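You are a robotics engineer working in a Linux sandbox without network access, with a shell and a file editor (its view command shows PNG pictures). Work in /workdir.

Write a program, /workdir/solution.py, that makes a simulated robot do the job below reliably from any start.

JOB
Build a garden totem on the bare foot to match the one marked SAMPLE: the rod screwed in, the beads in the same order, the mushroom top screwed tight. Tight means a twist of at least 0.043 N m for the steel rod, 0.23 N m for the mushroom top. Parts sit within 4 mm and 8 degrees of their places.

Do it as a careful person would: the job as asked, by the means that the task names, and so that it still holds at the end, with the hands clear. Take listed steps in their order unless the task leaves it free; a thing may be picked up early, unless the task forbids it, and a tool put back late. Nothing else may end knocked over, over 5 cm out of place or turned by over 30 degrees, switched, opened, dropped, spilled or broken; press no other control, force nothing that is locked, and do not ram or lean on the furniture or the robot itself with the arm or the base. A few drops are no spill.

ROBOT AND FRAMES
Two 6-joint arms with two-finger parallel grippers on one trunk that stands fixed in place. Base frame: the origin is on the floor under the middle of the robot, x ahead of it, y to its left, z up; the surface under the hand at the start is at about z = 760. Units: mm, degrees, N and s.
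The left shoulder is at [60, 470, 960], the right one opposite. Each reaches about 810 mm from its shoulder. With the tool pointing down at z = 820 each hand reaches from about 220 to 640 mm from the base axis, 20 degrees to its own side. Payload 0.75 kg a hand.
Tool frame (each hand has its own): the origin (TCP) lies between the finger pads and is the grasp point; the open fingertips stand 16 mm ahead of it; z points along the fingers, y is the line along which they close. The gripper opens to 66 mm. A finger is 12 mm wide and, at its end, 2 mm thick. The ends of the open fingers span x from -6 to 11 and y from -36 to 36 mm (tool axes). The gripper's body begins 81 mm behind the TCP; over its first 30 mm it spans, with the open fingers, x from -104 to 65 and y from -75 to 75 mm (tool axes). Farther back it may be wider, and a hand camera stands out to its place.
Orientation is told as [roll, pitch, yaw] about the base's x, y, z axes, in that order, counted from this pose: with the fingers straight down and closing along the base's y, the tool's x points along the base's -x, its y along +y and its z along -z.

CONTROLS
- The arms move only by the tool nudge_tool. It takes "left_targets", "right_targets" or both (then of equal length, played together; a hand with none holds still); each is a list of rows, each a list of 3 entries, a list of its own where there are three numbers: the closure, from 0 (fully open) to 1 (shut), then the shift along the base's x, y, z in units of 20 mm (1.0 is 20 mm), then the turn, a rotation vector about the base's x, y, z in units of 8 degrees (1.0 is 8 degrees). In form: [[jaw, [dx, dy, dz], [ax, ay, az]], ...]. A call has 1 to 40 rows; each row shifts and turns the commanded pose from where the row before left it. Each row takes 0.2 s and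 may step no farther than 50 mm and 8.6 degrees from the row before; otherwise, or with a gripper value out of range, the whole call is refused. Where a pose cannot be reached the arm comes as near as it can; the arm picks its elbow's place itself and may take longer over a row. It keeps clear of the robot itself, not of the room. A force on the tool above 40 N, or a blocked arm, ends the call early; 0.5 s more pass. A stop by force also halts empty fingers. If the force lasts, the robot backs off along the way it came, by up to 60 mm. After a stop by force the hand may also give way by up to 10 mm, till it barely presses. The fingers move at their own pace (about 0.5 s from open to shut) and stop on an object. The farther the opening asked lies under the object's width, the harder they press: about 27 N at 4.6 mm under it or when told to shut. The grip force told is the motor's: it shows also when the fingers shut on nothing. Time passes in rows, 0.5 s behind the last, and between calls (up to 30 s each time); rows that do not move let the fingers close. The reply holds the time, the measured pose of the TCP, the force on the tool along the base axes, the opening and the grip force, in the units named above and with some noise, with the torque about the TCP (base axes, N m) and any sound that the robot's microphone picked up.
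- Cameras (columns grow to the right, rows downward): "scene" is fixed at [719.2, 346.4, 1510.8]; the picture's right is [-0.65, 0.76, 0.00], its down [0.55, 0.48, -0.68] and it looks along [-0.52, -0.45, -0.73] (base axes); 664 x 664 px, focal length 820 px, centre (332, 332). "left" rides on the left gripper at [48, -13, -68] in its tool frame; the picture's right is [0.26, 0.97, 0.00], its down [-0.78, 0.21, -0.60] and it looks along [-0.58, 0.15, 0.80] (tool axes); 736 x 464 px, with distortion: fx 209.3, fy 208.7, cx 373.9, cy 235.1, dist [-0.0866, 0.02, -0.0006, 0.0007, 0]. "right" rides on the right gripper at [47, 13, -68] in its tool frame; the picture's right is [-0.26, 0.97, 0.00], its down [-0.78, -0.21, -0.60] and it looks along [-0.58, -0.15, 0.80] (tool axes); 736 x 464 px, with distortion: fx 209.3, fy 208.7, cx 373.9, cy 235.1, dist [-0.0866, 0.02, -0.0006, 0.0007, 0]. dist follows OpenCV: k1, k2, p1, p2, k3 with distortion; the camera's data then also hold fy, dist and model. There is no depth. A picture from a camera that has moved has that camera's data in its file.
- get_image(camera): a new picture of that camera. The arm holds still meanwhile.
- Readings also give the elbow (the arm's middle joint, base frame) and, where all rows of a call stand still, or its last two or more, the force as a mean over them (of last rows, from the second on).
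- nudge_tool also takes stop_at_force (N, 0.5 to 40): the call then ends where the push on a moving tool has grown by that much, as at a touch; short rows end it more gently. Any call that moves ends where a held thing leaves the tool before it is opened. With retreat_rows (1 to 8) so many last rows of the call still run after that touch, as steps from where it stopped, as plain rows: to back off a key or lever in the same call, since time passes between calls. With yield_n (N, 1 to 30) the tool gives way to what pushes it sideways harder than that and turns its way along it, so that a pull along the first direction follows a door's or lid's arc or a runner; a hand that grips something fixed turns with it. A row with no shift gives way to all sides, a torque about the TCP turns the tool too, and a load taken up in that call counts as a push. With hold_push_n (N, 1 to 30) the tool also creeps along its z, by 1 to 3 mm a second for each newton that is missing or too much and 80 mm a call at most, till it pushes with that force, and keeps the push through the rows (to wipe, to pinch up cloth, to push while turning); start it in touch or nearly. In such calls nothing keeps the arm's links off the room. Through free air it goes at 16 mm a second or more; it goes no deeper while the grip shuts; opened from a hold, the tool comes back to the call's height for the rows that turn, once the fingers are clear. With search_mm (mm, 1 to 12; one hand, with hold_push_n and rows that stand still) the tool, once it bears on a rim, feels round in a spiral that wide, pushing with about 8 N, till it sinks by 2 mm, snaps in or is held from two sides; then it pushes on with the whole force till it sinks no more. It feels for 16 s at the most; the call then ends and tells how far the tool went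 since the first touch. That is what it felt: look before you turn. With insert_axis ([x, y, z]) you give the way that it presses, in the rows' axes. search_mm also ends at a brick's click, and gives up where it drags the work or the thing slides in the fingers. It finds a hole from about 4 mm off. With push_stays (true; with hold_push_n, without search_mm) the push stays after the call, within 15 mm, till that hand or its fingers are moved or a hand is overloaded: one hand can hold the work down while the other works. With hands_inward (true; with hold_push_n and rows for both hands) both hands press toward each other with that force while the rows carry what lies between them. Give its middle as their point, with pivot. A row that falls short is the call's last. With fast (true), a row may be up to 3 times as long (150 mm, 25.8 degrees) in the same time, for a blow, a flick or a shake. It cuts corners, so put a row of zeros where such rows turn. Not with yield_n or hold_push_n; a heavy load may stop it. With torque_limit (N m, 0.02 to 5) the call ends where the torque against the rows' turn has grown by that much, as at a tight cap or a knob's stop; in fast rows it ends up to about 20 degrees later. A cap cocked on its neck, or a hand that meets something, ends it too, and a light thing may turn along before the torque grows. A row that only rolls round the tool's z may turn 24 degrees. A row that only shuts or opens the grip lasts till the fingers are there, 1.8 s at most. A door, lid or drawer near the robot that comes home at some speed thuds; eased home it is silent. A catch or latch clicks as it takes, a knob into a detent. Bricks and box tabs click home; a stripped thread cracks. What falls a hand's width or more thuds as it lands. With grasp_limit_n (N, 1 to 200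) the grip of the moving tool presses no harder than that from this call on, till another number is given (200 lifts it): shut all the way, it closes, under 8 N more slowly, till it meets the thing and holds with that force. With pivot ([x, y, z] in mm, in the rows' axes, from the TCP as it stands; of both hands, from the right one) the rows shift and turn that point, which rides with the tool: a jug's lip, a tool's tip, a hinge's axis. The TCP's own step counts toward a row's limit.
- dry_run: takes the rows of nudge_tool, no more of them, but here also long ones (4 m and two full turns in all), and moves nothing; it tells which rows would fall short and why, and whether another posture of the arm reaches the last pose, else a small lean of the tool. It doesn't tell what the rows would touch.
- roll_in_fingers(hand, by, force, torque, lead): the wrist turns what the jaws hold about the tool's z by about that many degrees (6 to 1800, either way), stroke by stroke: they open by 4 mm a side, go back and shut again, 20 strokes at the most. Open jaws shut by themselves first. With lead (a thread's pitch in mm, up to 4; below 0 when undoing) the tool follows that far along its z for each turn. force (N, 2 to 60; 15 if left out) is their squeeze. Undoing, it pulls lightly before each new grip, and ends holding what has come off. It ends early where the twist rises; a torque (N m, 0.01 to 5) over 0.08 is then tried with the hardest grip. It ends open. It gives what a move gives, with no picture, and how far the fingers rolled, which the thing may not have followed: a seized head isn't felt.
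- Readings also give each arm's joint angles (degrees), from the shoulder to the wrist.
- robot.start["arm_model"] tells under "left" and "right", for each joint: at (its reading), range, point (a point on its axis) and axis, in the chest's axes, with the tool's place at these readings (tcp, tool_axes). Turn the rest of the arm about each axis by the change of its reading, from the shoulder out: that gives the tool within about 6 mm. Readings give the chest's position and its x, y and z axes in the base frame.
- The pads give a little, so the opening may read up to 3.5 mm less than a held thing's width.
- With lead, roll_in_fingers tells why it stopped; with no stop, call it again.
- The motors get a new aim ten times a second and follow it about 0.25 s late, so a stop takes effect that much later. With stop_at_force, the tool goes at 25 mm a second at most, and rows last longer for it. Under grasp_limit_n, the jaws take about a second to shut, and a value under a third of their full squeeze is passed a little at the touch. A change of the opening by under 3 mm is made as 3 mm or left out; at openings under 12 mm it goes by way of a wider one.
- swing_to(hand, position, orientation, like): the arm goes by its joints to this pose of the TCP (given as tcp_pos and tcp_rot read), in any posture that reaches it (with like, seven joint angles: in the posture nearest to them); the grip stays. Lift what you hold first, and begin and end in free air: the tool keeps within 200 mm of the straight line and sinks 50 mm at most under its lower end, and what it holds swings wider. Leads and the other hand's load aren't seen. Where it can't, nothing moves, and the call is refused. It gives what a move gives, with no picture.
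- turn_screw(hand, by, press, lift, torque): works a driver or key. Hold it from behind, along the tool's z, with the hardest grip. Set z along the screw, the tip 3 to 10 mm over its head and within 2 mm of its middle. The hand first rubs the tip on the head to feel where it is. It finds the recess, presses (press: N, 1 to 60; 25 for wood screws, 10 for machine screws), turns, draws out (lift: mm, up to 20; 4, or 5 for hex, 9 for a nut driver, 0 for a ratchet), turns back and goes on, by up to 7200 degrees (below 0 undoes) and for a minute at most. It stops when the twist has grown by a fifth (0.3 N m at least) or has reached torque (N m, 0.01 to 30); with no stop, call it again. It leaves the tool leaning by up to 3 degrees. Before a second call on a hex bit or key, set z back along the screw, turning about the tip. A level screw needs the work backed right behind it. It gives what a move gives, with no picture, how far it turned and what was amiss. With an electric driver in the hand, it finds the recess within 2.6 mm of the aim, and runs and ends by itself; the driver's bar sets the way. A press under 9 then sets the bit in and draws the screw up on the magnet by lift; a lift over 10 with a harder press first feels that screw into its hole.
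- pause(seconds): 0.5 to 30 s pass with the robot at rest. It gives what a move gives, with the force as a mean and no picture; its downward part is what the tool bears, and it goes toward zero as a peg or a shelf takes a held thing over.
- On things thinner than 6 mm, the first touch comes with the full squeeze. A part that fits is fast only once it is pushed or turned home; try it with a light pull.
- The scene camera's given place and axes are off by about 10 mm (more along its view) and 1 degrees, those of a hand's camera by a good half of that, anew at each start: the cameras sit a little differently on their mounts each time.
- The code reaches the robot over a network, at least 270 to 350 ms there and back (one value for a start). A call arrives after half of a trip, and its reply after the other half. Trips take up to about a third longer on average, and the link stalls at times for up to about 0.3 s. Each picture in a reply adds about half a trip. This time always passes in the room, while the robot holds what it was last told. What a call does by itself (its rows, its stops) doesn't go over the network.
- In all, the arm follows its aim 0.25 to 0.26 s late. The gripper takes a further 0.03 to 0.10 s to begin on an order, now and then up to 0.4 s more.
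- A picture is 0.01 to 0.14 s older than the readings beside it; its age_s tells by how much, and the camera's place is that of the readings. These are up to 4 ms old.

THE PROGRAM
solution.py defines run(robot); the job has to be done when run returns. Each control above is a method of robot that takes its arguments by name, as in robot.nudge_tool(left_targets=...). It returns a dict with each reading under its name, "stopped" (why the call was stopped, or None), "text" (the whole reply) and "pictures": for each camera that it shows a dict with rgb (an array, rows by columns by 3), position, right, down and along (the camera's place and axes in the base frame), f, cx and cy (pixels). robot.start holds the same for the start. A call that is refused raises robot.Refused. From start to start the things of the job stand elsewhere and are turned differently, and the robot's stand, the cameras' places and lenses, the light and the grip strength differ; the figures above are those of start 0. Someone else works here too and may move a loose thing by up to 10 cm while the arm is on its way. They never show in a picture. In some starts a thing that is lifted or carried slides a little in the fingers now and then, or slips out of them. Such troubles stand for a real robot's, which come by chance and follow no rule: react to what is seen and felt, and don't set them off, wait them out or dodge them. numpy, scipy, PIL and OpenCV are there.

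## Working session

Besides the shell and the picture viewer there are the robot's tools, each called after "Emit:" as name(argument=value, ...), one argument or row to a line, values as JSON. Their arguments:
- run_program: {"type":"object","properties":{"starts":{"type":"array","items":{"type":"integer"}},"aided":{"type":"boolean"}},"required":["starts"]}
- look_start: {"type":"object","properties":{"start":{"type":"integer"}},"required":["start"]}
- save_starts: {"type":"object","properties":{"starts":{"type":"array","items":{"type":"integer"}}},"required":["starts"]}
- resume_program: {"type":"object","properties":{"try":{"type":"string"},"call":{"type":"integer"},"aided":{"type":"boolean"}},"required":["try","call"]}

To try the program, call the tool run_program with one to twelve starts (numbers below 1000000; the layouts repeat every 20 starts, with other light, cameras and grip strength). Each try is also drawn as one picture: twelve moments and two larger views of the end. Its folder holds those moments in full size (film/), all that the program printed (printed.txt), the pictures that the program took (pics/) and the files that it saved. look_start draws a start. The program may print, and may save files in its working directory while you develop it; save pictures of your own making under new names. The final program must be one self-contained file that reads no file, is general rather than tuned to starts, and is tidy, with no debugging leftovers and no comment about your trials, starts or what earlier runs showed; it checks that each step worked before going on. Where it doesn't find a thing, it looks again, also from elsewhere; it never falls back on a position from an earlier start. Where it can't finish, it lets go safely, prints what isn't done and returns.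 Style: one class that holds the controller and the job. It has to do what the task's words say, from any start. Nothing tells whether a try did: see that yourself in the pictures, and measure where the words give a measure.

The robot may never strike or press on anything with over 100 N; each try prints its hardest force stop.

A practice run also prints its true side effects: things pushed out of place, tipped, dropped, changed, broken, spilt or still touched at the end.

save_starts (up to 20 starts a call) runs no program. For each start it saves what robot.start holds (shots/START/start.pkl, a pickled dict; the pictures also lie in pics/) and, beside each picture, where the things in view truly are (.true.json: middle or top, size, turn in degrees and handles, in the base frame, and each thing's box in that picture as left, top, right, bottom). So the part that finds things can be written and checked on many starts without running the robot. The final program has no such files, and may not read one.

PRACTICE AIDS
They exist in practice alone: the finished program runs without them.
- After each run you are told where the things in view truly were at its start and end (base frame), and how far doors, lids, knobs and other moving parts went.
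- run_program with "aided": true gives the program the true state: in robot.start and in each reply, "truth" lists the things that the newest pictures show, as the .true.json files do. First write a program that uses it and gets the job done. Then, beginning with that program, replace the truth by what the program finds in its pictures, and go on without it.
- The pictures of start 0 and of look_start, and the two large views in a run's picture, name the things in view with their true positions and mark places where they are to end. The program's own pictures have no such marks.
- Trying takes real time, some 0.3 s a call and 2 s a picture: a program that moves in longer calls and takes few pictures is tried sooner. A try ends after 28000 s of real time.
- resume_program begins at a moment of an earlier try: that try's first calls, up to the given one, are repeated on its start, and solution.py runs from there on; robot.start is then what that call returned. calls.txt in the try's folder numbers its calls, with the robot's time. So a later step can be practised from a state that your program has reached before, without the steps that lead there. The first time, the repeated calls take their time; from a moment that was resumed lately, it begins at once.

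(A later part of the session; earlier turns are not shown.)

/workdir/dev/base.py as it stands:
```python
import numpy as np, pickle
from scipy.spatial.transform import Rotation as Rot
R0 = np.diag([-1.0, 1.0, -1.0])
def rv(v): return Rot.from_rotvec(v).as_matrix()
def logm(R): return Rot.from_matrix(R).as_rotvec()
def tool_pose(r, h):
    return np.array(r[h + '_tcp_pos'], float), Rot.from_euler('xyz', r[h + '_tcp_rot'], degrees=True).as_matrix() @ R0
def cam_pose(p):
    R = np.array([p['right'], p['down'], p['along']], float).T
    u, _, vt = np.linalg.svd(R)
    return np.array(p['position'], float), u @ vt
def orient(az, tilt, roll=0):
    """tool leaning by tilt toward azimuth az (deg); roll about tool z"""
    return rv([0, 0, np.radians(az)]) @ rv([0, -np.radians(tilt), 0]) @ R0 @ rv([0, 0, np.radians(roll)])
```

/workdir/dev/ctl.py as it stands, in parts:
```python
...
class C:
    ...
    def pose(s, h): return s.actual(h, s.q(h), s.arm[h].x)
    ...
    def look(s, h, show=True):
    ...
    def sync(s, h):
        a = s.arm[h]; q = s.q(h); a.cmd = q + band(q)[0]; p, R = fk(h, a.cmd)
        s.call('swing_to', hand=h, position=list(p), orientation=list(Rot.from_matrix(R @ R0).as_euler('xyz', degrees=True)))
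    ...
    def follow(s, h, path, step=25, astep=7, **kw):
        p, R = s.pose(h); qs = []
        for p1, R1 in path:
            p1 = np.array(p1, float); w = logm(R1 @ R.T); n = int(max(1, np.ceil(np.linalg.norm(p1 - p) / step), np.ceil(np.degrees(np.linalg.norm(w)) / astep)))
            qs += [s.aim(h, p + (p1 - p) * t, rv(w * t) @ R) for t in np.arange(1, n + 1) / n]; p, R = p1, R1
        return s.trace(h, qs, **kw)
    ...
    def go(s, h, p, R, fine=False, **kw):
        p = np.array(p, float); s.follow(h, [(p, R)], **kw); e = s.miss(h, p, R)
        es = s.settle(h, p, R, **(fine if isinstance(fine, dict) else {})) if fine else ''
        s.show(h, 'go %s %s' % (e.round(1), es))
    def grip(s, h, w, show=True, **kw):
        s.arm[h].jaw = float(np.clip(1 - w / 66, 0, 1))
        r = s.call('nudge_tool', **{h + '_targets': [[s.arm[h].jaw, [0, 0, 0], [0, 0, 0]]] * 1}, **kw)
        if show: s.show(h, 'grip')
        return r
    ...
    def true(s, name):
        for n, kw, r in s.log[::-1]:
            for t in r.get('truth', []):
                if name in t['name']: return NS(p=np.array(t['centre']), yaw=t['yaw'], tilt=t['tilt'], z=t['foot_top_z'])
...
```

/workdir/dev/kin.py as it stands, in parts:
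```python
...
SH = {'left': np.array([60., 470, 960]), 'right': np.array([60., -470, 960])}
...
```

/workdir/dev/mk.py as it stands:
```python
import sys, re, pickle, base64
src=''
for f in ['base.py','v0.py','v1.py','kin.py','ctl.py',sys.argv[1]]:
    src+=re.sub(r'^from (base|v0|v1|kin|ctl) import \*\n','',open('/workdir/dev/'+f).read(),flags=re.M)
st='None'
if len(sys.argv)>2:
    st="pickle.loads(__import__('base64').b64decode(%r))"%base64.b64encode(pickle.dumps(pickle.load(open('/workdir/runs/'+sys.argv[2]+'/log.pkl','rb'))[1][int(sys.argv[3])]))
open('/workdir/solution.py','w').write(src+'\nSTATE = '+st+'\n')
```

View /workdir/pics/side.png

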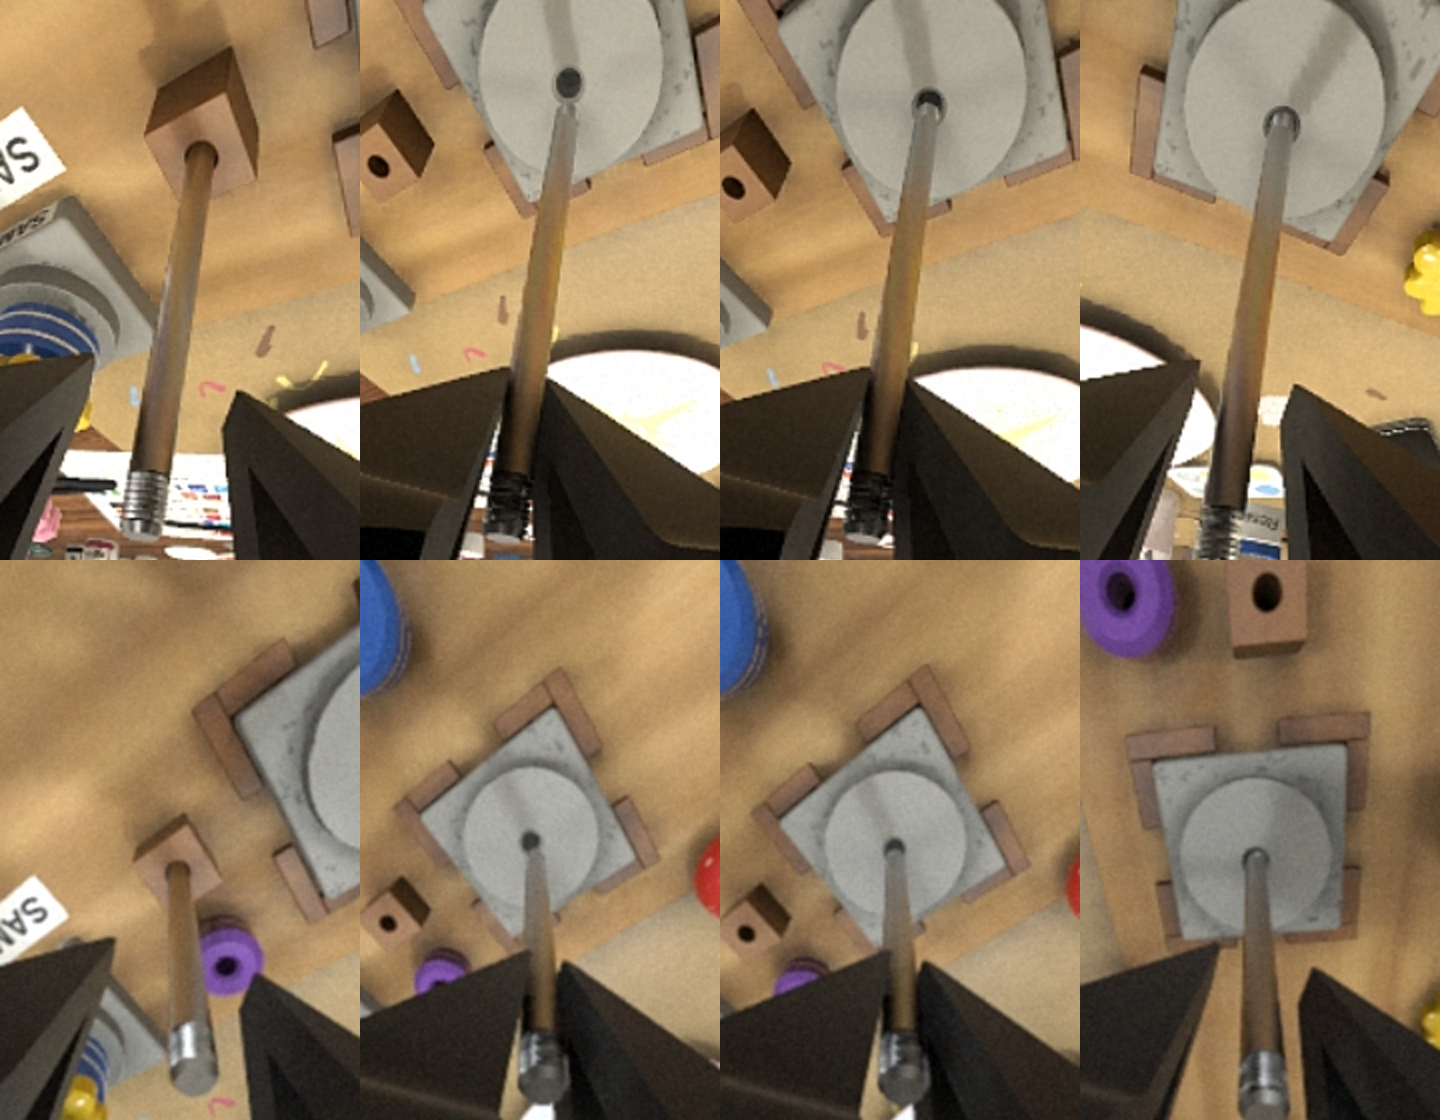

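```bash
cd /workdir/dev; cat > p11.py <<'E'
up = np.array([0, 0, 1.]); GP = np.array([3, 0, 7.])
def main(s):
    foot = s.o * [1, 1, 0]; sam = foot + s.B @ [32, -185, 0]; rod = foot + s.B @ [-10, -85, 0]
    h = 'left'; s.go('right', (280, -470, 1100), orient(0, 0), step=40); s.look(h, False)
    names = ['blue', 'yellow', 'green', 'pink', 'purple', 'mushroom']; P = {n: s.true(n) for n in names}
    names = [n for n in names if P[n] and P[n].tilt < 3 and np.linalg.norm((P[n].p - SH[h])[:2]) < 575 and np.linalg.norm((P[n].p - rod)[:2]) > 120 and np.linalg.norm((P[n].p - sam)[:2]) > 170][:3]
    for name in names + ['rod']:
        b = s.true(name); p = b.p.copy(); a = np.degrees(np.arctan2(*(p - SH[h])[1::-1])); R = orient(a, 0); p[2] = b.z[0] + 12
        if name == 'rod':
            if np.linalg.norm((p - SH[h])[:2]) > 690: break
            R = orient(a, 40); p[2] = 892
        else: s.follow(h, [(s.pose(h)[0] * [1, 1, 0] + up * 930, R)], step=40)
        s.grip(h, 66 if name != 'rod' else 30, False); s.follow(h, [(p * [1, 1, 0] + up * (930 if name != 'rod' else 970), R), (p + up * 60 - R @ GP, R)], step=40); s.look(h, False)
        c = s.true(name)
        if np.linalg.norm(c.p - b.p) > 3: print('MOVED', name, b.p, c.p, c.tilt); p[:2] = c.p[:2]; s.follow(h, [(p + up * 60 - R @ GP, R)])
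        s.follow(h, [(p - R @ GP, R)], step=15); s.grip(h, 0, False); out = []
        def rel():
            t = s.true(name); a, A = s.pose(h); out.append('%s t%s y%d w%.1f' % ((t.p - a).round().astype(int), t.tilt, t.yaw, s.last[h + '_grip_width']))
        rel()
        for d in ((0, 0, 50), (-30, 30, 50), (-30, 30, 90), (0, 0, 90), (0, 0, 50), (0, 0, 1)):
            r = s.follow(h, [(p + d - R @ GP, R)], step=15); rel()
            if r['stopped']: s.look(h, False); s.sync(h); break
        print(len(s.log) - 1, name, ' | '.join(out)); s.grip(h, 66, False)
E
python3 mk.py p11.py
```

```text
(no output)
```

Emit:
run_program(
  starts=[20,21,22,23,24,25,27,29,32,34,35,37],
  aided=true,
)

```text
start 20: the program ran to its end; ended at 73 s after 43 calls; force stops 0; side effects: none; picture: runs/015_start20/film.png
truly, at the start (base frame, mm): blue bead middle [305.0, -56.0, 785.0], turned 60.0 degrees; yellow bead middle [306.0, -153.0, 778.0], turned -118.0 degrees; green bead middle [484.0, -146.0, 788.0], turned -23.0 degrees; pink bead middle [304.0, 231.0, 768.0], turned 177.0 degrees; purple bead middle [450.0, 66.0, 783.0], turned -89.0 degrees; steel rod middle [415.0, -135.0, 842.0], turned -90.0 degrees; mushroom top middle [369.0, 152.0, 790.0], turned -52.0 degrees; sample totem middle [457.0, -235.0, 866.0], turned -90.0 degrees; bare totem foot middle [425.0, -50.0, 785.0], turned -90.0 degrees; totem board middle [395.0, -50.0, 780.0], turned -90.0 degrees; phone middle [659.0, 183.0, 765.0], turned -126.0 degrees; painted plate middle [699.0, -118.0, 771.0], turned -90.0 degrees
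truly, at the end (base frame, mm): blue bead middle [305.0, -56.0, 785.0], turned 60.0 degrees; yellow bead middle [306.0, -153.0, 778.0], turned -118.0 degrees; green bead middle [484.0, -146.0, 788.0], turned -23.0 degrees; pink bead middle [302.0, 229.0, 768.0], turned 178.0 degrees; purple bead middle [449.0, 67.0, 783.0], turned -90.0 degrees; steel rod middle [415.0, -135.0, 842.0], turned -90.0 degrees; mushroom top middle [369.0, 153.0, 790.0], turned -52.0 degrees; totem board middle [395.0, -50.0, 780.0], turned -90.0 degrees; bare totem foot middle [425.0, -50.0, 785.0], turned -90.0 degrees; phone middle [659.0, 183.0, 765.0], turned -126.0 degrees; sample totem middle [457.0, -235.0, 866.0], turned -90.0 degrees; painted plate middle [699.0, -118.0, 771.0], turned -90.0 degrees; palette middle [799.0, 42.0, 766.0], turned -52.0 degrees
3 go [ 1.7  1.1  0.8 -0.  -0.  -0. ]  p [ 278.3 -471.1 1099.2] z [-0.001  0.    -1.   ] F [5.6, 0.4, 2.5] T [-0.09, -0.17, -0.03] w 65.9 0.1 
16 pink [-3  0 -9] t1 y178 w48.2 | [-2  1 -9] t1 y178 w48.2 | [ -2  -1 -10] t1 y178 w48.2 | [-2  0 -9] t1 y178 w48.2 | [ -3   0 -10] t1 y178 w48.2 | [-3  0 -9] t1 y178 w48.2 | [-2  0 -9] t1 y178 w48.2
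29 purple [-3  2 -5] t0 y-90 w32.2 | [-3  3 -6] t0 y-90 w32.2 | [-3  2 -5] t0 y-90 w32.2 | [-2  3 -5] t1 y-90 w32.2 | [-2  3 -5] t0 y-90 w32.2 | [-3  2 -5] t0 y-90 w32.2 | [-3  3 -6] t0 y-90 w32.2
42 mushroom [-2  2  1] t0 y-52 w46.9 | [-2  2  2] t0 y-52 w46.9 | [-2  1  2] t0 y-52 w46.9 | [-2  2  2] t0 y-52 w46.9 | [-2  3  1] t0 y-52 w46.9 | [-2  2  1] t0 y-53 w46.9 | [-1  1  1] t0 y-52 w46.9

start 21: the program ran to its end; ended at 70 s after 43 calls; force stops 0; side effects: none; picture: runs/015_start21/film.png
truly, at the start (base frame, mm): blue bead middle [348.0, 12.0, 785.0], turned 70.0 degrees; yellow bead middle [464.0, 265.0, 778.0], turned 45.0 degrees; green bead middle [318.0, -141.0, 780.0], turned 175.0 degrees; pink bead middle [526.0, 380.0, 768.0], turned -165.0 degrees; purple bead middle [312.0, 212.0, 777.0], turned 86.0 degrees; steel rod middle [465.0, 15.0, 842.0], turned -90.0 degrees; mushroom top middle [383.0, 100.0, 790.0], turned -101.0 degrees; sample totem middle [507.0, -85.0, 866.0], turned -90.0 degrees; bare totem foot middle [475.0, 100.0, 785.0], turned -90.0 degrees; totem board middle [445.0, 100.0, 780.0], turned -90.0 degrees
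truly, at the end (base frame, mm): blue bead middle [348.0, 12.0, 785.0], turned 70.0 degrees; yellow bead middle [396.0, 266.0, 778.0], turned 46.0 degrees; green bead middle [318.0, -141.0, 780.0], turned 175.0 degrees; pink bead middle [465.0, 15.0, 808.0], turned 150.0 degrees; purple bead middle [312.0, 212.0, 777.0], turned 86.0 degrees; steel rod middle [466.0, 14.0, 842.0], turned -89.0 degrees; mushroom top middle [383.0, 100.0, 790.0], turned -101.0 degrees; sample totem middle [507.0, -85.0, 866.0], turned -90.0 degrees; bare totem foot middle [475.0, 100.0, 785.0], turned -90.0 degrees; totem board middle [445.0, 100.0, 780.0], turned -90.0 degrees; painted plate middle [749.0, 33.0, 771.0], turned -90.0 degrees; phone middle [709.0, 333.0, 765.0], turned -126.0 degrees; angled brush middle [866.0, -73.0, 764.0], turned 48.0 degrees; palette middle [849.0, 192.0, 766.0], turned -52.0 degrees; braided cord middle [733.0, -310.0, 766.0]; glaze chart middle [828.0, -197.0, 760.0], turned -108.0 degrees
3 go [ 1.2 -0.4 -1.  -0.   0.4  0.2]  p [ 278.8 -469.6 1101. ] z [ 0.007  0.    -1.   ] F [2.0, 0.7, -2.8] T [-0.09, -0.21, -0.03] w 66.0 0.1 
MOVED yellow [464. 265. 778.] [396. 267. 778.] 0
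17 yellow [ -3   0 -10] t1 y46 w51.9 | [ -3   1 -10] t1 y46 w51.9 | [ -3   0 -10] t1 y46 w51.9 | [ -3   1 -10] t1 y46 w51.9 | [ -3   1 -10] t1 y46 w51.9 | [ -3   1 -10] t1 y46 w51.9 | [ -3   1 -10] t1 y46 w51.9
30 pink [ -2  -1 -11] t0 y-166 w49.1 | [ -2   0 -11] t0 y-165 w49.1 | [ -2   0 -10] t0 y-166 w49.1 | [ -2   0 -11] t0 y-165 w49.1 | [ -2   0 -11] t0 y-165 w49.1 | [ -2   0 -11] t0 y-165 w49.1 | [ -2   0 -11] t0 y-165 w49.1
42 rod [  1  -3 -81] t7 y-91 w49.1 | [   7   -6 -105] t5 y-90 w49.1 | [  35  -36 -103] t5 y-90 w49.1 | [  36  -35 -145] t5 y-90 w49.1 | [   7   -4 -145] t5 y-90 w49.1 | [   5   -4 -103] t5 y-90 w49.1 | [  1  -3 -81] t7 y-90 w49.0

start 22: the program ran to its end; ended at 92 s after 55 calls; force stops 0; side effects: none; picture: runs/015_start22/film.png
truly, at the start (base frame, mm): blue bead middle [262.0, 85.0, 785.0], turned 23.0 degrees; yellow bead middle [254.0, 208.0, 778.0], turned 34.0 degrees; green bead middle [256.0, -92.0, 788.0], turned -90.0 degrees; pink bead middle [348.0, 326.0, 778.0], turned 165.0 degrees; purple bead middle [413.0, 9.0, 783.0], turned -170.0 degrees; steel rod middle [365.0, 15.0, 842.0], turned -90.0 degrees; mushroom top middle [453.0, 183.0, 790.0], turned 75.0 degrees; sample totem middle [407.0, -85.0, 866.0], turned -90.0 degrees; bare totem foot middle [375.0, 100.0, 785.0], turned -90.0 degrees; totem board middle [345.0, 100.0, 780.0], turned -90.0 degrees; painted plate middle [649.0, 32.0, 771.0], turned -90.0 degrees
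truly, at the end (base frame, mm): blue bead middle [263.0, 87.0, 785.0], turned 23.0 degrees; yellow bead middle [254.0, 207.0, 778.0], turned 32.0 degrees; green bead middle [256.0, -92.0, 788.0], turned -90.0 degrees; pink bead middle [364.0, 16.0, 808.0], turned 148.0 degrees; purple bead middle [413.0, 9.0, 783.0], turned -170.0 degrees; steel rod middle [364.0, 18.0, 842.0], turned -98.0 degrees; mushroom top middle [453.0, 183.0, 790.0], turned 75.0 degrees; sample totem middle [407.0, -85.0, 866.0], turned -90.0 degrees; bare totem foot middle [375.0, 100.0, 785.0], turned -90.0 degrees; totem board middle [345.0, 100.0, 780.0], turned -90.0 degrees; painted plate middle [649.0, 32.0, 771.0], turned -90.0 degrees; phone middle [609.0, 333.0, 765.0], turned -126.0 degrees; angled brush middle [766.0, -73.0, 764.0], turned 48.0 degrees; braided cord middle [633.0, -310.0, 766.0]; glaze chart middle [728.0, -197.0, 760.0], turned -108.0 degrees; dusty tile middle [555.0, -550.0, 763.0], turned -104.0 degrees
3 go [ 2.7 -1.2 -2.8 -0.1  0.7 -0.2]  p [ 277.3 -468.8 1102.8] z [ 0.012  0.002 -1.   ] F [4.9, 0.8, 1.9] T [-0.08, -0.22, -0.03] w 66.0 0.0 
16 blue [-2  4 -5] t0 y23 w49.2 | [-2  3 -5] t0 y23 w49.2 | [-2  4 -5] t0 y23 w49.2 | [-2  4 -6] t0 y23 w49.2 | [-2  3 -5] t0 y23 w49.2 | [-1  3 -5] t0 y23 w49.2 | [-1  3 -5] t0 y23 w49.2
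29 yellow [  0   1 -11] t0 y34 w53.2 | [ -1   0 -12] t0 y34 w53.2 | [ -1   1 -12] t0 y32 w53.2 | [ -1   1 -12] t0 y32 w53.2 | [ -1   1 -12] t0 y32 w53.2 | [ -1   1 -12] t0 y32 w53.2 | [  0   1 -11] t0 y32 w53.2
42 pink [ -2  -1 -10] t0 y166 w48.2 | [ -2   0 -11] t0 y166 w48.2 | [ -3  -1 -12] t0 y166 w48.2 | [ -2  -1 -11] t0 y166 w48.2 | [ -3  -1 -11] t0 y166 w48.2 | [ -3  -1 -10] t0 y165 w48.2 | [ -2  -1 -10] t0 y165 w48.2
54 rod [  0  -2 -84] t8 y-91 w47.8 | [   7   -7 -103] t5 y-91 w47.8 | [  34  -36 -104] t5 y-91 w47.8 | [  35  -37 -146] t5 y-91 w47.8 | [   4   -5 -146] t5 y-91 w47.8 | [   4   -7 -105] t5 y-91 w47.8 | [  0  -2 -84] t7 y-91 w47.8
   # 55 ["left hand out of reach, approached as far as the arm can: row 1 (row 1: the arm can't take that pose from this posture; short by 0.0 mm and 4.0 degrees)", 'heard: thud']

start 23: the program ran to its end; ended at 90 s after 55 calls; force stops 0; side effects: none; picture: runs/015_start23/film.png
truly, at the start (base frame, mm): blue bead middle [265.0, -36.0, 780.0], turned 18.0 degrees; yellow bead middle [497.0, 324.0, 768.0], turned -156.0 degrees; green bead middle [460.0, -55.0, 788.0], turned 160.0 degrees; pink bead middle [349.0, 273.0, 778.0], turned -24.0 degrees; purple bead middle [380.0, 132.0, 783.0], turned -90.0 degrees; steel rod middle [415.0, -35.0, 842.0], turned -90.0 degrees; mushroom top middle [379.0, 194.0, 790.0], turned -93.0 degrees; bare totem foot middle [425.0, 50.0, 785.0], turned -90.0 degrees; sample totem middle [457.0, -135.0, 866.0], turned -90.0 degrees; totem board middle [395.0, 50.0, 780.0], turned -90.0 degrees; phone middle [659.0, 283.0, 765.0], turned -126.0 degrees
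truly, at the end (base frame, mm): blue bead middle [265.0, -36.0, 780.0], turned 18.0 degrees; yellow bead middle [532.0, 324.0, 768.0], turned -152.0 degrees; green bead middle [460.0, -55.0, 788.0], turned 160.0 degrees; pink bead middle [349.0, 274.0, 778.0], turned -23.0 degrees; purple bead middle [423.0, -65.0, 783.0], turned -180.0 degrees; steel rod middle [411.0, -31.0, 842.0], turned -105.0 degrees; mushroom top middle [379.0, 194.0, 790.0], turned -93.0 degrees; sample totem middle [457.0, -135.0, 866.0], turned -90.0 degrees; bare totem foot middle [425.0, 50.0, 785.0], turned -90.0 degrees; totem board middle [395.0, 50.0, 780.0], turned -90.0 degrees; painted plate middle [699.0, -18.0, 771.0], turned -90.0 degrees; phone middle [659.0, 283.0, 765.0], turned -126.0 degrees; angled brush middle [816.0, -123.0, 764.0], turned 48.0 degrees; palette middle [799.0, 142.0, 766.0], turned -52.0 degrees; braided cord middle [683.0, -360.0, 766.0]; glaze chart middle [778.0, -247.0, 760.0], turned -108.0 degrees
3 go [ 0.1  0.5 -2.1 -0.1  0.5  0. ]  p [ 279.9 -470.5 1102.1] z [ 0.008  0.002 -1.   ] F [2.3, 0.2, -3.1] T [-0.08, -0.2, -0.01] w 66.1 0.0 
16 yellow [ 22  -6 -21] t2 y-147 w0.0 | [ 26   1 -62] t0 y-147 w0.0 | [ 59 -29 -60] t0 y-147 w0.0 | [  57  -29 -100] t0 y-147 w0.0 | [  28    0 -102] t0 y-147 w0.0 | [ 28   0 -59] t0 y-147 w0.0 | [ 31   0 -12] t0 y-143 w0.0
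29 pink [ -3   2 -10] t0 y-24 w48.2 | [ -2   2 -11] t0 y-23 w48.2 | [ -2   1 -11] t0 y-23 w48.2 | [ -1   2 -10] t0 y-23 w48.2 | [ -2   2 -11] t0 y-23 w48.2 | [ -1   1 -10] t0 y-23 w48.1 | [ -2   1 -10] t0 y-23 w48.1
42 purple [-2  1 -4] t0 y-90 w32.0 | [-1  1 -4] t0 y-90 w32.0 | [-2  1 -4] t0 y-90 w32.0 | [-1  2 -4] t0 y-90 w32.0 | [-1  1 -5] t0 y-90 w32.0 | [-1  2 -4] t0 y-90 w32.0 | [-2  1 -4] t0 y-90 w32.0
54 rod [ -4   3 -60] t6 y-103 w31.9 | [  -2    1 -105] t6 y-105 w31.9 | [  26  -29 -107] t6 y-105 w31.9 | [  28  -28 -147] t6 y-105 w31.9 | [  -3    1 -147] t6 y-105 w31.9 | [  -3    1 -107] t6 y-105 w31.9 | [ -5   2 -61] t6 y-105 w31.9
   # 55 ['heard: thud']

start 24: the program ran to its end; ended at 96 s after 55 calls; force stops 0; side effects: none; picture: runs/015_start24/film.png
truly, at the start (base frame, mm): blue bead middle [380.0, -115.0, 785.0], turned -90.0 degrees; yellow bead middle [547.0, 184.0, 778.0], turned -47.0 degrees; green bead middle [317.0, 58.0, 780.0], turned 138.0 degrees; pink bead middle [384.0, 275.0, 768.0], turned -115.0 degrees; purple bead middle [374.0, -44.0, 783.0], turned 72.0 degrees; steel rod middle [465.0, -85.0, 842.0], turned -90.0 degrees; mushroom top middle [396.0, 98.0, 790.0], turned -19.0 degrees; bare totem foot middle [475.0, 0.0, 785.0], turned -90.0 degrees; totem board middle [445.0, 0.0, 780.0], turned -90.0 degrees; sample totem middle [507.0, -185.0, 866.0], turned -90.0 degrees
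truly, at the end (base frame, mm): blue bead middle [380.0, -115.0, 785.0], turned -90.0 degrees; yellow bead middle [544.0, 186.0, 778.0], turned -46.0 degrees; green bead middle [317.0, 58.0, 780.0], turned 138.0 degrees; pink bead middle [383.0, 274.0, 768.0], turned -114.0 degrees; purple bead middle [374.0, -44.0, 783.0], turned 72.0 degrees; steel rod middle [468.0, -88.0, 842.0], turned -93.0 degrees; mushroom top middle [428.0, -68.0, 790.0], turned -170.0 degrees; sample totem middle [507.0, -185.0, 866.0], turned -90.0 degrees; bare totem foot middle [475.0, 0.0, 785.0], turned -90.0 degrees; totem board middle [445.0, 0.0, 780.0], turned -90.0 degrees; painted plate middle [749.0, -67.0, 771.0], turned -90.0 degrees; phone middle [709.0, 233.0, 765.0], turned -126.0 degrees; angled brush middle [866.0, -173.0, 764.0], turned 48.0 degrees; braided cord middle [733.0, -410.0, 766.0]; palette middle [849.0, 92.0, 766.0], turned -52.0 degrees; glaze chart middle [828.0, -297.0, 760.0], turned -108.0 degrees
3 go [-0.  -2.  -2.6 -0.   0.1  0.1]  p [ 280.  -468.  1102.6] z [ 0.002  0.    -1.   ] F [0.5, -0.5, -3.0] T [0.04, -0.22, 0.0] w 66.0 0.0 
16 yellow [ -3   2 -11] t0 y-47 w51.4 | [ -3   2 -12] t0 y-46 w51.4 | [ -3   2 -11] t1 y-46 w51.4 | [ -3   2 -12] t0 y-46 w51.4 | [ -3   2 -12] t1 y-47 w51.4 | [ -3   2 -12] t0 y-46 w51.4 | [ -4   2 -11] t0 y-46 w51.4
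29 pink [ -3   1 -10] t0 y-115 w49.0 | [ -4   1 -10] t0 y-115 w49.0 | [ -3   1 -11] t0 y-115 w49.0 | [ -3   1 -10] t0 y-115 w49.0 | [ -3   1 -10] t0 y-115 w49.0 | [ -3   1 -11] t0 y-115 w49.0 | [ -3   1 -11] t0 y-115 w49.0
42 mushroom [-3  2  2] t0 y-19 w46.8 | [-3  2 -1] t0 y-18 w47.4 | [-3  1  0] t0 y-18 w47.4 | [-3  2 -1] t0 y-18 w47.4 | [-2  2 -1] t0 y-18 w47.4 | [-3  2 -1] t0 y-18 w47.4 | [-2  2  0] t0 y-18 w47.4
54 rod [ -2   2 -97] t6 y-92 w47.4 | [   4   -1 -105] t1 y-92 w47.4 | [  34  -33 -104] t1 y-92 w47.4 | [  32  -32 -146] t1 y-92 w47.4 | [   0   -1 -146] t1 y-92 w47.4 | [   3    0 -106] t1 y-92 w47.3 | [ -1   2 -97] t6 y-92 w47.3
   # 55 ['heard: thud']

start 25: the program ran to its end; ended at 70 s after 42 calls; force stops 0; side effects: none; picture: runs/015_start25/film.png
truly, at the start (base frame, mm): blue bead middle [314.0, -138.0, 780.0], turned -167.0 degrees; yellow bead middle [549.0, 191.0, 778.0], turned -170.0 degrees; green bead middle [420.0, -188.0, 788.0], turned -76.0 degrees; pink bead middle [417.0, 248.0, 774.0], turned -22.0 degrees; purple bead middle [346.0, 105.0, 783.0], turned 134.0 degrees; steel rod middle [465.0, -85.0, 842.0], turned -90.0 degrees; mushroom top middle [365.0, -43.0, 790.0], turned -147.0 degrees; sample totem middle [507.0, -185.0, 866.0], turned -90.0 degrees; bare totem foot middle [475.0, 0.0, 785.0], turned -90.0 degrees; totem board middle [445.0, 0.0, 780.0], turned -90.0 degrees; braided cord middle [733.0, -410.0, 766.0]
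truly, at the end (base frame, mm): blue bead middle [314.0, -138.0, 780.0], turned -167.0 degrees; yellow bead middle [547.0, 187.0, 778.0], turned -167.0 degrees; green bead middle [420.0, -188.0, 788.0], turned -76.0 degrees; pink bead middle [417.0, 248.0, 774.0], turned -22.0 degrees; purple bead middle [508.0, -117.0, 783.0], turned -53.0 degrees; steel rod middle [466.0, -86.0, 842.0], turned -101.0 degrees; mushroom top middle [365.0, -43.0, 790.0], turned -147.0 degrees; sample totem middle [507.0, -185.0, 866.0], turned -90.0 degrees; bare totem foot middle [475.0, 0.0, 785.0], turned -90.0 degrees; totem board middle [445.0, 0.0, 780.0], turned -90.0 degrees; painted plate middle [749.0, -67.0, 771.0], turned -90.0 degrees; angled brush middle [866.0, -173.0, 764.0], turned 48.0 degrees; braided cord middle [733.0, -410.0, 766.0]; palette middle [849.0, 92.0, 766.0], turned -52.0 degrees; glaze chart middle [828.0, -297.0, 760.0], turned -108.0 degrees
3 go [ 1.   0.  -0.7  0.1  0.3 -0.1]  p [ 279.  -470.  1100.7] z [ 0.005 -0.002 -1.   ] F [5.2, 0.4, 4.0] T [-0.09, -0.17, 0.0] w 65.9 0.0 
16 yellow [ -4  -2 -11] t1 y-168 w51.8 | [ -4  -2 -11] t0 y-168 w51.8 | [ -3  -2 -12] t1 y-168 w51.8 | [ -4  -1 -12] t1 y-168 w51.8 | [ -4  -2 -12] t1 y-167 w51.8 | [ -4  -2 -11] t1 y-167 w51.8 | [ -4  -2 -11] t1 y-167 w51.8
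29 purple [-2  2 -5] t0 y134 w32.7 | [-2  2 -5] t0 y134 w32.7 | [-2  3 -5] t0 y134 w32.7 | [-2  3 -6] t0 y134 w32.7 | [-3  2 -6] t0 y134 w32.7 | [-2  3 -5] t0 y134 w32.7 | [-1  3 -5] t0 y134 w32.7
41 rod [ -3   5 -60] t6 y-91 w31.9 | [  -1    1 -105] t5 y-93 w31.9 | [  28  -28 -105] t5 y-93 w31.9 | [  28  -28 -149] t5 y-93 w31.9 | [  -1    1 -148] t5 y-93 w31.9 | [  -1    2 -105] t5 y-93 w31.9 | [ -3   4 -62] t6 y-95 w31.9

start 27: the program ran to its end; ended at 98 s after 55 calls; force stops 0; side effects: none; picture: runs/015_start27/film.png
truly, at the start (base frame, mm): blue bead middle [402.0, -65.0, 785.0], turned -94.0 degrees; yellow bead middle [555.0, 155.0, 778.0], turned -90.0 degrees; green bead middle [416.0, 46.0, 788.0], turned -88.0 degrees; pink bead middle [550.0, 341.0, 768.0], turned 26.0 degrees; purple bead middle [399.0, 156.0, 783.0], turned -176.0 degrees; steel rod middle [515.0, -35.0, 842.0], turned -90.0 degrees; mushroom top middle [475.0, 146.0, 790.0], turned -84.0 degrees; sample totem middle [557.0, -135.0, 866.0], turned -90.0 degrees; totem board middle [495.0, 50.0, 780.0], turned -90.0 degrees; bare totem foot middle [525.0, 50.0, 785.0], turned -90.0 degrees
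truly, at the end (base frame, mm): blue bead middle [402.0, -65.0, 785.0], turned -94.0 degrees; yellow bead middle [555.0, 155.0, 778.0], turned -90.0 degrees; green bead middle [416.0, 48.0, 788.0], turned -88.0 degrees; pink bead middle [550.0, 340.0, 768.0], turned 27.0 degrees; purple bead middle [519.0, -38.0, 919.0], turned -177.0 degrees; steel rod middle [518.0, -39.0, 842.0], turned -92.0 degrees; mushroom top middle [475.0, 146.0, 790.0], turned -84.0 degrees; sample totem middle [557.0, -135.0, 866.0], turned -90.0 degrees; bare totem foot middle [525.0, 50.0, 785.0], turned -90.0 degrees; totem board middle [495.0, 50.0, 780.0], turned -90.0 degrees; painted plate middle [799.0, -18.0, 771.0], turned -90.0 degrees; phone middle [759.0, 283.0, 765.0], turned -126.0 degrees; angled brush middle [916.0, -123.0, 764.0], turned 48.0 degrees; braided cord middle [783.0, -360.0, 766.0]; glaze chart middle [878.0, -247.0, 760.0], turned -108.0 degrees; palette middle [899.0, 142.0, 766.0], turned -52.0 degrees
3 go [ 1.5  3.4  0.7 -0.1  0.5  0.1]  p [ 278.5 -473.4 1099.3] z [ 0.009  0.002 -1.   ] F [1.9, -0.1, -3.3] T [0.06, -0.18, 0.01] w 66.0 0.1 
16 green [-1  3 -1] t0 y-88 w38.8 | [-2  3 -1] t0 y-89 w38.8 | [-1  2 -1] t0 y-88 w38.8 | [-2  3 -1] t0 y-88 w38.8 | [-2  3 -1] t0 y-89 w38.8 | [-2  3 -1] t0 y-88 w38.8 | [-2  3 -1] t0 y-88 w38.8
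29 pink [ -2   0 -10] t0 y27 w48.0 | [ -2   0 -10] t0 y27 w48.0 | [ -1   0 -10] t1 y27 w48.0 | [ -2   0 -10] t1 y27 w48.0 | [ -2   0 -10] t0 y27 w48.0 | [ -2   0 -11] t0 y27 w48.0 | [ -1   1 -10] t0 y27 w48.0
42 purple [-2  2 -3] t0 y-176 w31.9 | [-2  2 -3] t0 y-176 w31.9 | [-2  2 -3] t0 y-177 w31.9 | [-2  1 -3] t0 y-177 w31.9 | [-2  2 -3] t0 y-176 w31.9 | [-2  2 -3] t0 y-177 w31.9 | [-1  2 -3] t0 y-176 w31.9
54 rod [ -1   3 -95] t4 y-91 w31.9 | [   2   -1 -107] t0 y-91 w31.9 | [  30  -32 -104] t0 y-91 w31.9 | [  31  -29 -147] t0 y-91 w31.9 | [   3    0 -146] t0 y-91 w31.9 | [   0   -2 -105] t0 y-91 w31.9 | [  3  -2 -83] t7 y-91 w31.9
   # 55 ["left hand out of reach, approached as far as the arm can: row 1 (row 1: the arm can't take that pose from this posture; short by 0.0 mm and 4.0 degrees)"]

start 29: the program ran to its end; ended at 67 s after 42 calls; force stops 0; side effects: none; picture: runs/015_start29/film.png
truly, at the start (base frame, mm): blue bead middle [439.0, -23.0, 785.0], turned -19.0 degrees; yellow bead middle [375.0, 160.0, 775.0], turned -100.0 degrees; green bead middle [468.0, -123.0, 788.0], turned 126.0 degrees; pink bead middle [507.0, 176.0, 778.0], turned -101.0 degrees; purple bead middle [362.0, -134.0, 773.0], turned 143.0 degrees; steel rod middle [515.0, -35.0, 842.0], turned -90.0 degrees; mushroom top middle [439.0, 70.0, 790.0], turned 1.0 degrees; totem board middle [495.0, 50.0, 780.0], turned -90.0 degrees; bare totem foot middle [525.0, 50.0, 785.0], turned -90.0 degrees; sample totem middle [557.0, -135.0, 866.0], turned -90.0 degrees
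truly, at the end (base frame, mm): blue bead middle [437.0, -24.0, 785.0], turned -19.0 degrees; yellow bead middle [375.0, 160.0, 775.0], turned -100.0 degrees; green bead middle [468.0, -123.0, 788.0], turned 126.0 degrees; pink bead middle [509.0, 175.0, 778.0], turned -101.0 degrees; purple bead middle [362.0, -134.0, 773.0], turned 143.0 degrees; steel rod middle [518.0, -39.0, 842.0], turned -91.0 degrees; mushroom top middle [481.0, -15.0, 795.0], turned 71.0 degrees; sample totem middle [557.0, -135.0, 866.0], turned -90.0 degrees; bare totem foot middle [525.0, 50.0, 785.0], turned -90.0 degrees; totem board middle [495.0, 50.0, 780.0], turned -90.0 degrees; painted plate middle [799.0, -18.0, 771.0], turned -90.0 degrees; phone middle [759.0, 283.0, 765.0], turned -126.0 degrees; angled brush middle [916.0, -123.0, 764.0], turned 48.0 degrees; braided cord middle [783.0, -360.0, 766.0]; glaze chart middle [878.0, -247.0, 760.0], turned -108.0 degrees; palette middle [899.0, 142.0, 766.0], turned -52.0 degrees
3 go [-4.  -2.   0.4 -0.   0.4 -0.1]  p [ 284.  -468.  1099.6] z [ 0.007  0.    -1.   ] F [6.1, 0.9, 2.8] T [0.0, -0.22, -0.04] w 65.9 0.1 
16 pink [  0   0 -12] t1 y-101 w48.6 | [  0   0 -12] t1 y-101 w48.6 | [ -1   1 -13] t1 y-102 w48.6 | [  0   1 -13] t1 y-101 w48.6 | [  0   0 -12] t1 y-101 w48.6 | [  0   0 -13] t1 y-101 w48.6 | [ -1   0 -12] t1 y-101 w48.6
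29 mushroom [-2  3  4] t0 y1 w46.6 | [-2  3  4] t0 y1 w46.6 | [-2  3  3] t0 y1 w46.6 | [-2  3  3] t0 y1 w46.6 | [-3  3  4] t0 y1 w46.6 | [-2  3  3] t0 y1 w46.6 | [-2  3  3] t0 y1 w46.6
41 rod [ -2   5 -97] t5 y-91 w47.5 | [   2   -1 -106] t1 y-91 w47.5 | [  31  -32 -100] t1 y-91 w47.5 | [  33  -31 -143] t1 y-91 w47.5 | [   1   -2 -144] t1 y-91 w47.5 | [   1   -3 -104] t1 y-91 w47.5 | [  2  -3 -84] t7 y-90 w47.5
   # 42 ["left hand out of reach, approached as far as the arm can: row 1 (row 1: the arm can't take that pose from this posture; short by 0.0 mm and 4.0 degrees)", 'heard: thud']

start 32: the program ran to its end; ended at 68 s after 42 calls; force stops 0; side effects: none; picture: runs/015_start32/film.png
truly, at the start (base frame, mm): blue bead middle [323.0, 215.0, 782.0], turned 130.0 degrees; yellow bead middle [344.0, 96.0, 778.0], turned 158.0 degrees; green bead middle [351.0, -105.0, 788.0], turned -94.0 degrees; pink bead middle [559.0, 347.0, 774.0], turned -3.0 degrees; purple bead middle [430.0, -81.0, 783.0], turned -153.0 degrees; steel rod middle [465.0, 15.0, 842.0], turned -90.0 degrees; mushroom top middle [518.0, 209.0, 790.0], turned 74.0 degrees; sample totem middle [507.0, -85.0, 866.0], turned -90.0 degrees; bare totem foot middle [475.0, 100.0, 785.0], turned -90.0 degrees; totem board middle [445.0, 100.0, 780.0], turned -90.0 degrees
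truly, at the end (base frame, mm): blue bead middle [323.0, 215.0, 782.0], turned 130.0 degrees; yellow bead middle [345.0, 96.0, 778.0], turned 158.0 degrees; green bead middle [349.0, -112.0, 788.0], turned -86.0 degrees; pink bead middle [559.0, 347.0, 774.0], turned -3.0 degrees; purple bead middle [430.0, -81.0, 783.0], turned -153.0 degrees; steel rod middle [461.0, 18.0, 842.0], turned -106.0 degrees; mushroom top middle [359.0, -65.0, 790.0], turned 49.0 degrees; sample totem middle [507.0, -85.0, 866.0], turned -90.0 degrees; bare totem foot middle [475.0, 100.0, 785.0], turned -90.0 degrees; totem board middle [445.0, 100.0, 780.0], turned -90.0 degrees; painted plate middle [749.0, 32.0, 771.0], turned -90.0 degrees; phone middle [709.0, 333.0, 765.0], turned -126.0 degrees; angled brush middle [866.0, -73.0, 764.0], turned 48.0 degrees; braided cord middle [733.0, -310.0, 766.0]; glaze chart middle [828.0, -197.0, 760.0], turned -108.0 degrees; palette middle [849.0, 192.0, 766.0], turned -52.0 degrees
3 go [-0.4 -1.  -3.2 -0.1  0.1  0.1]  p [ 280.4 -469.  1103.2] z [ 0.002  0.002 -1.   ] F [0.0, 0.4, -4.1] T [-0.02, -0.04, 0.01] w 66.0 0.1 
16 yellow [ -1   2 -10] t0 y158 w53.2 | [ -1   2 -11] t0 y157 w53.2 | [ -1   2 -11] t0 y158 w53.2 | [ -2   2 -12] t0 y158 w53.2 | [ -1   3 -11] t0 y158 w53.2 | [ -1   2 -11] t0 y158 w53.2 | [ -1   2 -10] t0 y158 w53.2
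29 mushroom [-2  0  2] t0 y74 w46.4 | [-1  1  2] t0 y74 w46.4 | [-2  0  2] t0 y74 w46.4 | [-2  0  2] t0 y74 w46.4 | [-1  1  2] t0 y74 w46.4 | [-2  1  2] t0 y74 w46.4 | [-1  0  2] t0 y74 w46.4
41 rod [  2  -3 -80] t7 y-94 w45.9 | [   7   -8 -104] t5 y-95 w45.9 | [  35  -37 -105] t5 y-95 w45.9 | [  36  -38 -146] t5 y-95 w45.9 | [   5   -6 -143] t5 y-95 w45.9 | [   5   -6 -107] t5 y-95 w45.9 | [  2  -2 -80] t8 y-100 w45.9
   # 42 ["left hand out of reach, approached as far as the arm can: row 1 (row 1: the arm can't take that pose from this posture; short by 0.0 mm and 3.0 degrees)", 'heard: thud']

start 34: the program ran to its end; ended at 89 s after 55 calls; force stops 0; side effects: none; picture: runs/015_start34/film.png
truly, at the start (base frame, mm): blue bead middle [372.0, -32.0, 781.0], turned 61.0 degrees; yellow bead middle [373.0, 318.0, 768.0], turned -120.0 degrees; green bead middle [463.0, -209.0, 778.0], turned 92.0 degrees; pink bead middle [437.0, 138.0, 778.0], turned -8.0 degrees; purple bead middle [404.0, -162.0, 783.0], turned 52.0 degrees; steel rod middle [515.0, -35.0, 842.0], turned -90.0 degrees; mushroom top middle [530.0, 200.0, 790.0], turned 168.0 degrees; totem board middle [495.0, 50.0, 780.0], turned -90.0 degrees; bare totem foot middle [525.0, 50.0, 785.0], turned -90.0 degrees; sample totem middle [557.0, -135.0, 866.0], turned -90.0 degrees
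truly, at the end (base frame, mm): blue bead middle [364.0, -39.0, 780.0], turned 50.0 degrees; yellow bead middle [373.0, 319.0, 768.0], turned -120.0 degrees; green bead middle [463.0, -209.0, 778.0], turned 92.0 degrees; pink bead middle [438.0, 138.0, 778.0], turned -6.0 degrees; purple bead middle [404.0, -162.0, 783.0], turned 52.0 degrees; steel rod middle [512.0, -32.0, 842.0], turned -86.0 degrees; mushroom top middle [291.0, 33.0, 652.0], turned -54.0 degrees; sample totem middle [557.0, -135.0, 866.0], turned -90.0 degrees; bare totem foot middle [525.0, 50.0, 785.0], turned -90.0 degrees; totem board middle [495.0, 50.0, 780.0], turned -90.0 degrees; painted plate middle [799.0, -18.0, 771.0], turned -90.0 degrees; phone middle [759.0, 283.0, 765.0], turned -126.0 degrees; angled brush middle [916.0, -123.0, 764.0], turned 48.0 degrees; braided cord middle [783.0, -360.0, 766.0]; palette middle [899.0, 142.0, 766.0], turned -52.0 degrees; glaze chart middle [878.0, -247.0, 760.0], turned -108.0 degrees
3 go [ 1.7 -2.6 -1.3 -0.1  0.2 -0.2]  p [ 278.3 -467.4 1101.3] z [ 0.003  0.002 -1.   ] F [5.4, 0.7, 3.2] T [0.01, -0.09, 0.0] w 66.0 0.1 
16 yellow [ -2   2 -11] t0 y-120 w53.0 | [ -2   1 -11] t0 y-120 w53.0 | [ -2   1 -12] t0 y-120 w53.0 | [ -3   1 -12] t0 y-120 w53.0 | [ -3   1 -12] t0 y-120 w53.0 | [ -3   1 -11] t1 y-120 w53.0 | [ -2   2 -11] t0 y-120 w53.0
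29 pink [-2  1 -8] t0 y-8 w49.3 | [ -1   1 -10] t0 y-9 w49.3 | [-2  1 -9] t0 y-9 w49.3 | [ -2   1 -10] t0 y-5 w49.0 | [-1  1 -9] t0 y-5 w49.0 | [-2  1 -9] t0 y-5 w49.0 | [-1  2 -9] t0 y-6 w49.0
42 mushroom [-2  1  4] t0 y168 w46.8 | [-2  0  4] t0 y169 w46.8 | [-2  1  4] t0 y169 w46.8 | [-2  0  4] t0 y169 w46.8 | [-1  0  4] t0 y169 w46.8 | [-2  0  4] t0 y169 w46.8 | [-2  0  4] t0 y169 w46.8
54 rod [  2   3 -95] t5 y-89 w47.1 | [   6   -5 -104] t3 y-88 w47.1 | [  34  -37 -102] t4 y-88 w47.1 | [  34  -36 -145] t4 y-88 w47.1 | [   5   -4 -143] t4 y-88 w47.1 | [   5   -5 -104] t4 y-88 w47.1 | [  3  -2 -82] t8 y-88 w47.1
   # 55 ['heard: thud']

start 35: the program ran to its end; ended at 95 s after 56 calls; force stops 0; side effects: none; picture: runs/015_start35/film.png
truly, at the start (base frame, mm): blue bead middle [270.0, -115.0, 781.0], turned 17.0 degrees; yellow bead middle [418.0, 150.0, 778.0], turned 135.0 degrees; green bead middle [477.0, -33.0, 788.0], turned -153.0 degrees; pink bead middle [465.0, 260.0, 778.0], turned 30.0 degrees; purple bead middle [498.0, 128.0, 783.0], turned 85.0 degrees; steel rod middle [415.0, -35.0, 842.0], turned -90.0 degrees; mushroom top middle [309.0, 10.0, 790.0], turned -51.0 degrees; sample totem middle [457.0, -135.0, 866.0], turned -90.0 degrees; bare totem foot middle [425.0, 50.0, 785.0], turned -90.0 degrees; totem board middle [395.0, 50.0, 780.0], turned -90.0 degrees; braided cord middle [683.0, -360.0, 766.0]; painted plate middle [699.0, -18.0, 771.0], turned -90.0 degrees
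truly, at the end (base frame, mm): blue bead middle [270.0, -115.0, 781.0], turned 17.0 degrees; yellow bead middle [417.0, 146.0, 778.0], turned 135.0 degrees; green bead middle [477.0, -33.0, 788.0], turned -153.0 degrees; pink bead middle [465.0, 260.0, 778.0], turned 31.0 degrees; purple bead middle [345.0, -1.0, 783.0], turned 153.0 degrees; steel rod middle [418.0, -38.0, 842.0], turned -90.0 degrees; mushroom top middle [305.0, 11.0, 790.0], turned -48.0 degrees; sample totem middle [457.0, -135.0, 866.0], turned -90.0 degrees; bare totem foot middle [425.0, 50.0, 785.0], turned -90.0 degrees; totem board middle [395.0, 50.0, 780.0], turned -90.0 degrees; painted plate middle [699.0, -18.0, 771.0], turned -90.0 degrees; phone middle [659.0, 283.0, 765.0], turned -126.0 degrees; angled brush middle [816.0, -123.0, 764.0], turned 48.0 degrees; palette middle [799.0, 142.0, 766.0], turned -52.0 degrees; braided cord middle [683.0, -360.0, 766.0]; glaze chart middle [778.0, -247.0, 760.0], turned -108.0 degrees
3 go [ 1.1 -1.8  0.6 -0.1  0.5 -0.2]  p [ 278.9 -468.2 1099.4] z [ 0.008  0.002 -1.   ] F [0.9, -0.4, -4.7] T [-0.08, -0.19, -0.02] w 66.0 0.0 
16 yellow [-2  0 -9] t0 y134 w53.3 | [ -1   0 -10] t0 y135 w53.3 | [-1  1 -9] t0 y135 w53.3 | [ -1   0 -10] t0 y135 w53.3 | [-1  0 -9] t1 y134 w53.3 | [-1  1 -9] t1 y134 w53.3 | [ -2   1 -10] t0 y134 w53.3
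29 pink [ -2   1 -12] t0 y30 w49.3 | [ -2   1 -13] t0 y30 w49.3 | [ -1   1 -12] t0 y30 w49.3 | [ -2   1 -13] t0 y31 w49.3 | [ -2   1 -12] t0 y30 w49.3 | [ -2   1 -13] t0 y31 w49.3 | [ -2   1 -12] t0 y31 w49.3
MOVED purple [498. 128. 783.] [471. 186. 783.] 0
43 purple [-3  2 -5] t0 y83 w32.9 | [-4  2 -5] t0 y82 w32.9 | [-4  3 -5] t0 y83 w32.9 | [-3  3 -5] t0 y82 w32.9 | [-3  3 -5] t0 y82 w32.9 | [-3  3 -5] t0 y83 w32.9 | [-3  3 -5] t0 y82 w32.9
55 rod [  5  -7 -58] t3 y-90 w29.1 | [   6   -7 -104] t3 y-90 w29.1 | [  34  -37 -106] t3 y-90 w29.1 | [  33  -36 -145] t3 y-90 w29.1 | [   5   -5 -149] t3 y-90 w29.1 | [   4   -5 -107] t3 y-90 w29.1 | [  5  -6 -60] t3 y-90 w29.1
   # 56 ['heard: thud']

start 37: the program ran to its end; ended at 69 s after 42 calls; force stops 0; side effects: none; picture: runs/015_start37/film.png
truly, at the start (base frame, mm): blue bead middle [380.0, -9.0, 785.0], turned -143.0 degrees; yellow bead middle [562.0, 151.0, 776.0], turned -70.0 degrees; green bead middle [370.0, -108.0, 788.0], turned -104.0 degrees; pink bead middle [340.0, 303.0, 773.0], turned 85.0 degrees; purple bead middle [366.0, 98.0, 783.0], turned 127.0 degrees; steel rod middle [465.0, -35.0, 842.0], turned -90.0 degrees; mushroom top middle [436.0, 251.0, 790.0], turned -152.0 degrees; sample totem middle [507.0, -135.0, 866.0], turned -90.0 degrees; totem board middle [445.0, 50.0, 780.0], turned -90.0 degrees; bare totem foot middle [475.0, 50.0, 785.0], turned -90.0 degrees
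truly, at the end (base frame, mm): blue bead middle [376.0, -11.0, 785.0], turned -146.0 degrees; yellow bead middle [562.0, 151.0, 776.0], turned -70.0 degrees; green bead middle [370.0, -108.0, 788.0], turned -104.0 degrees; pink bead middle [340.0, 303.0, 773.0], turned 85.0 degrees; purple bead middle [367.0, 98.0, 783.0], turned 127.0 degrees; steel rod middle [462.0, -32.0, 842.0], turned -93.0 degrees; mushroom top middle [429.0, -27.0, 793.0], turned -159.0 degrees; sample totem middle [507.0, -135.0, 866.0], turned -90.0 degrees; bare totem foot middle [475.0, 50.0, 785.0], turned -90.0 degrees; totem board middle [445.0, 50.0, 780.0], turned -90.0 degrees; painted plate middle [749.0, -18.0, 771.0], turned -90.0 degrees; phone middle [709.0, 283.0, 765.0], turned -126.0 degrees; angled brush middle [866.0, -123.0, 764.0], turned 48.0 degrees; palette middle [849.0, 142.0, 766.0], turned -52.0 degrees; braided cord middle [733.0, -360.0, 766.0]; glaze chart middle [828.0, -247.0, 760.0], turned -108.0 degrees
3 go [ 1.5 -1.6 -0.9 -0.1  0.2 -0.3]  p [ 278.5 -468.4 1100.9] z [ 0.003  0.002 -1.   ] F [0.0, 1.0, -5.0] T [0.05, -0.2, -0.01] w 66.0 0.2 
16 purple [-1  2 -6] t1 y127 w32.6 | [-1  2 -5] t1 y127 w32.6 | [-2  1 -5] t1 y127 w32.6 | [-2  2 -5] t1 y127 w32.6 | [-1  2 -5] t1 y127 w32.6 | [-2  2 -5] t1 y127 w32.6 | [-1  2 -6] t1 y127 w32.6
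29 mushroom [-2  1  2] t0 y-152 w46.2 | [-2  2  2] t0 y-152 w46.2 | [-2  0  2] t0 y-152 w46.2 | [-2  1  3] t0 y-152 w46.2 | [-2  1  3] t0 y-152 w46.2 | [-2  1  3] t0 y-153 w46.2 | [-3  1  2] t0 y-152 w46.2
41 rod [ -3   2 -96] t6 y-90 w46.6 | [   6   -6 -102] t5 y-90 w46.6 | [  35  -36 -105] t5 y-90 w46.6 | [  35  -35 -148] t5 y-90 w46.6 | [   4   -5 -144] t5 y-90 w46.6 | [   4   -5 -106] t5 y-90 w46.6 | [  1  -3 -83] t7 y-91 w46.6
   # 42 ['heard: thud']
```

```bash
cd /workdir; ls -la --time-style=full-iso runs/015*/printed.txt | cut -c 30-
```

```text
 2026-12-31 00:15:10.187332902 +0000 runs/015_start20/printed.txt
 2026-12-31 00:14:39.147331592 +0000 runs/015_start21/printed.txt
 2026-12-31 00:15:24.720504158 +0000 runs/015_start22/printed.txt
 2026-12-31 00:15:14.015333063 +0000 runs/015_start23/printed.txt
 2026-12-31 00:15:09.908542933 +0000 runs/015_start24/printed.txt
 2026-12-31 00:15:13.923816065 +0000 runs/015_start25/printed.txt
 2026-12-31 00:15:43.251334296 +0000 runs/015_start27/printed.txt
 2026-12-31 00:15:02.628069396 +0000 runs/015_start29/printed.txt
 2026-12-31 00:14:45.347331854 +0000 runs/015_start32/printed.txt
 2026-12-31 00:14:59.947332470 +0000 runs/015_start34/printed.txt
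 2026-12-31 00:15:43.099334290 +0000 runs/015_start35/printed.txt
 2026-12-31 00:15:00.427332490 +0000 runs/015_start37/printed.txt
```

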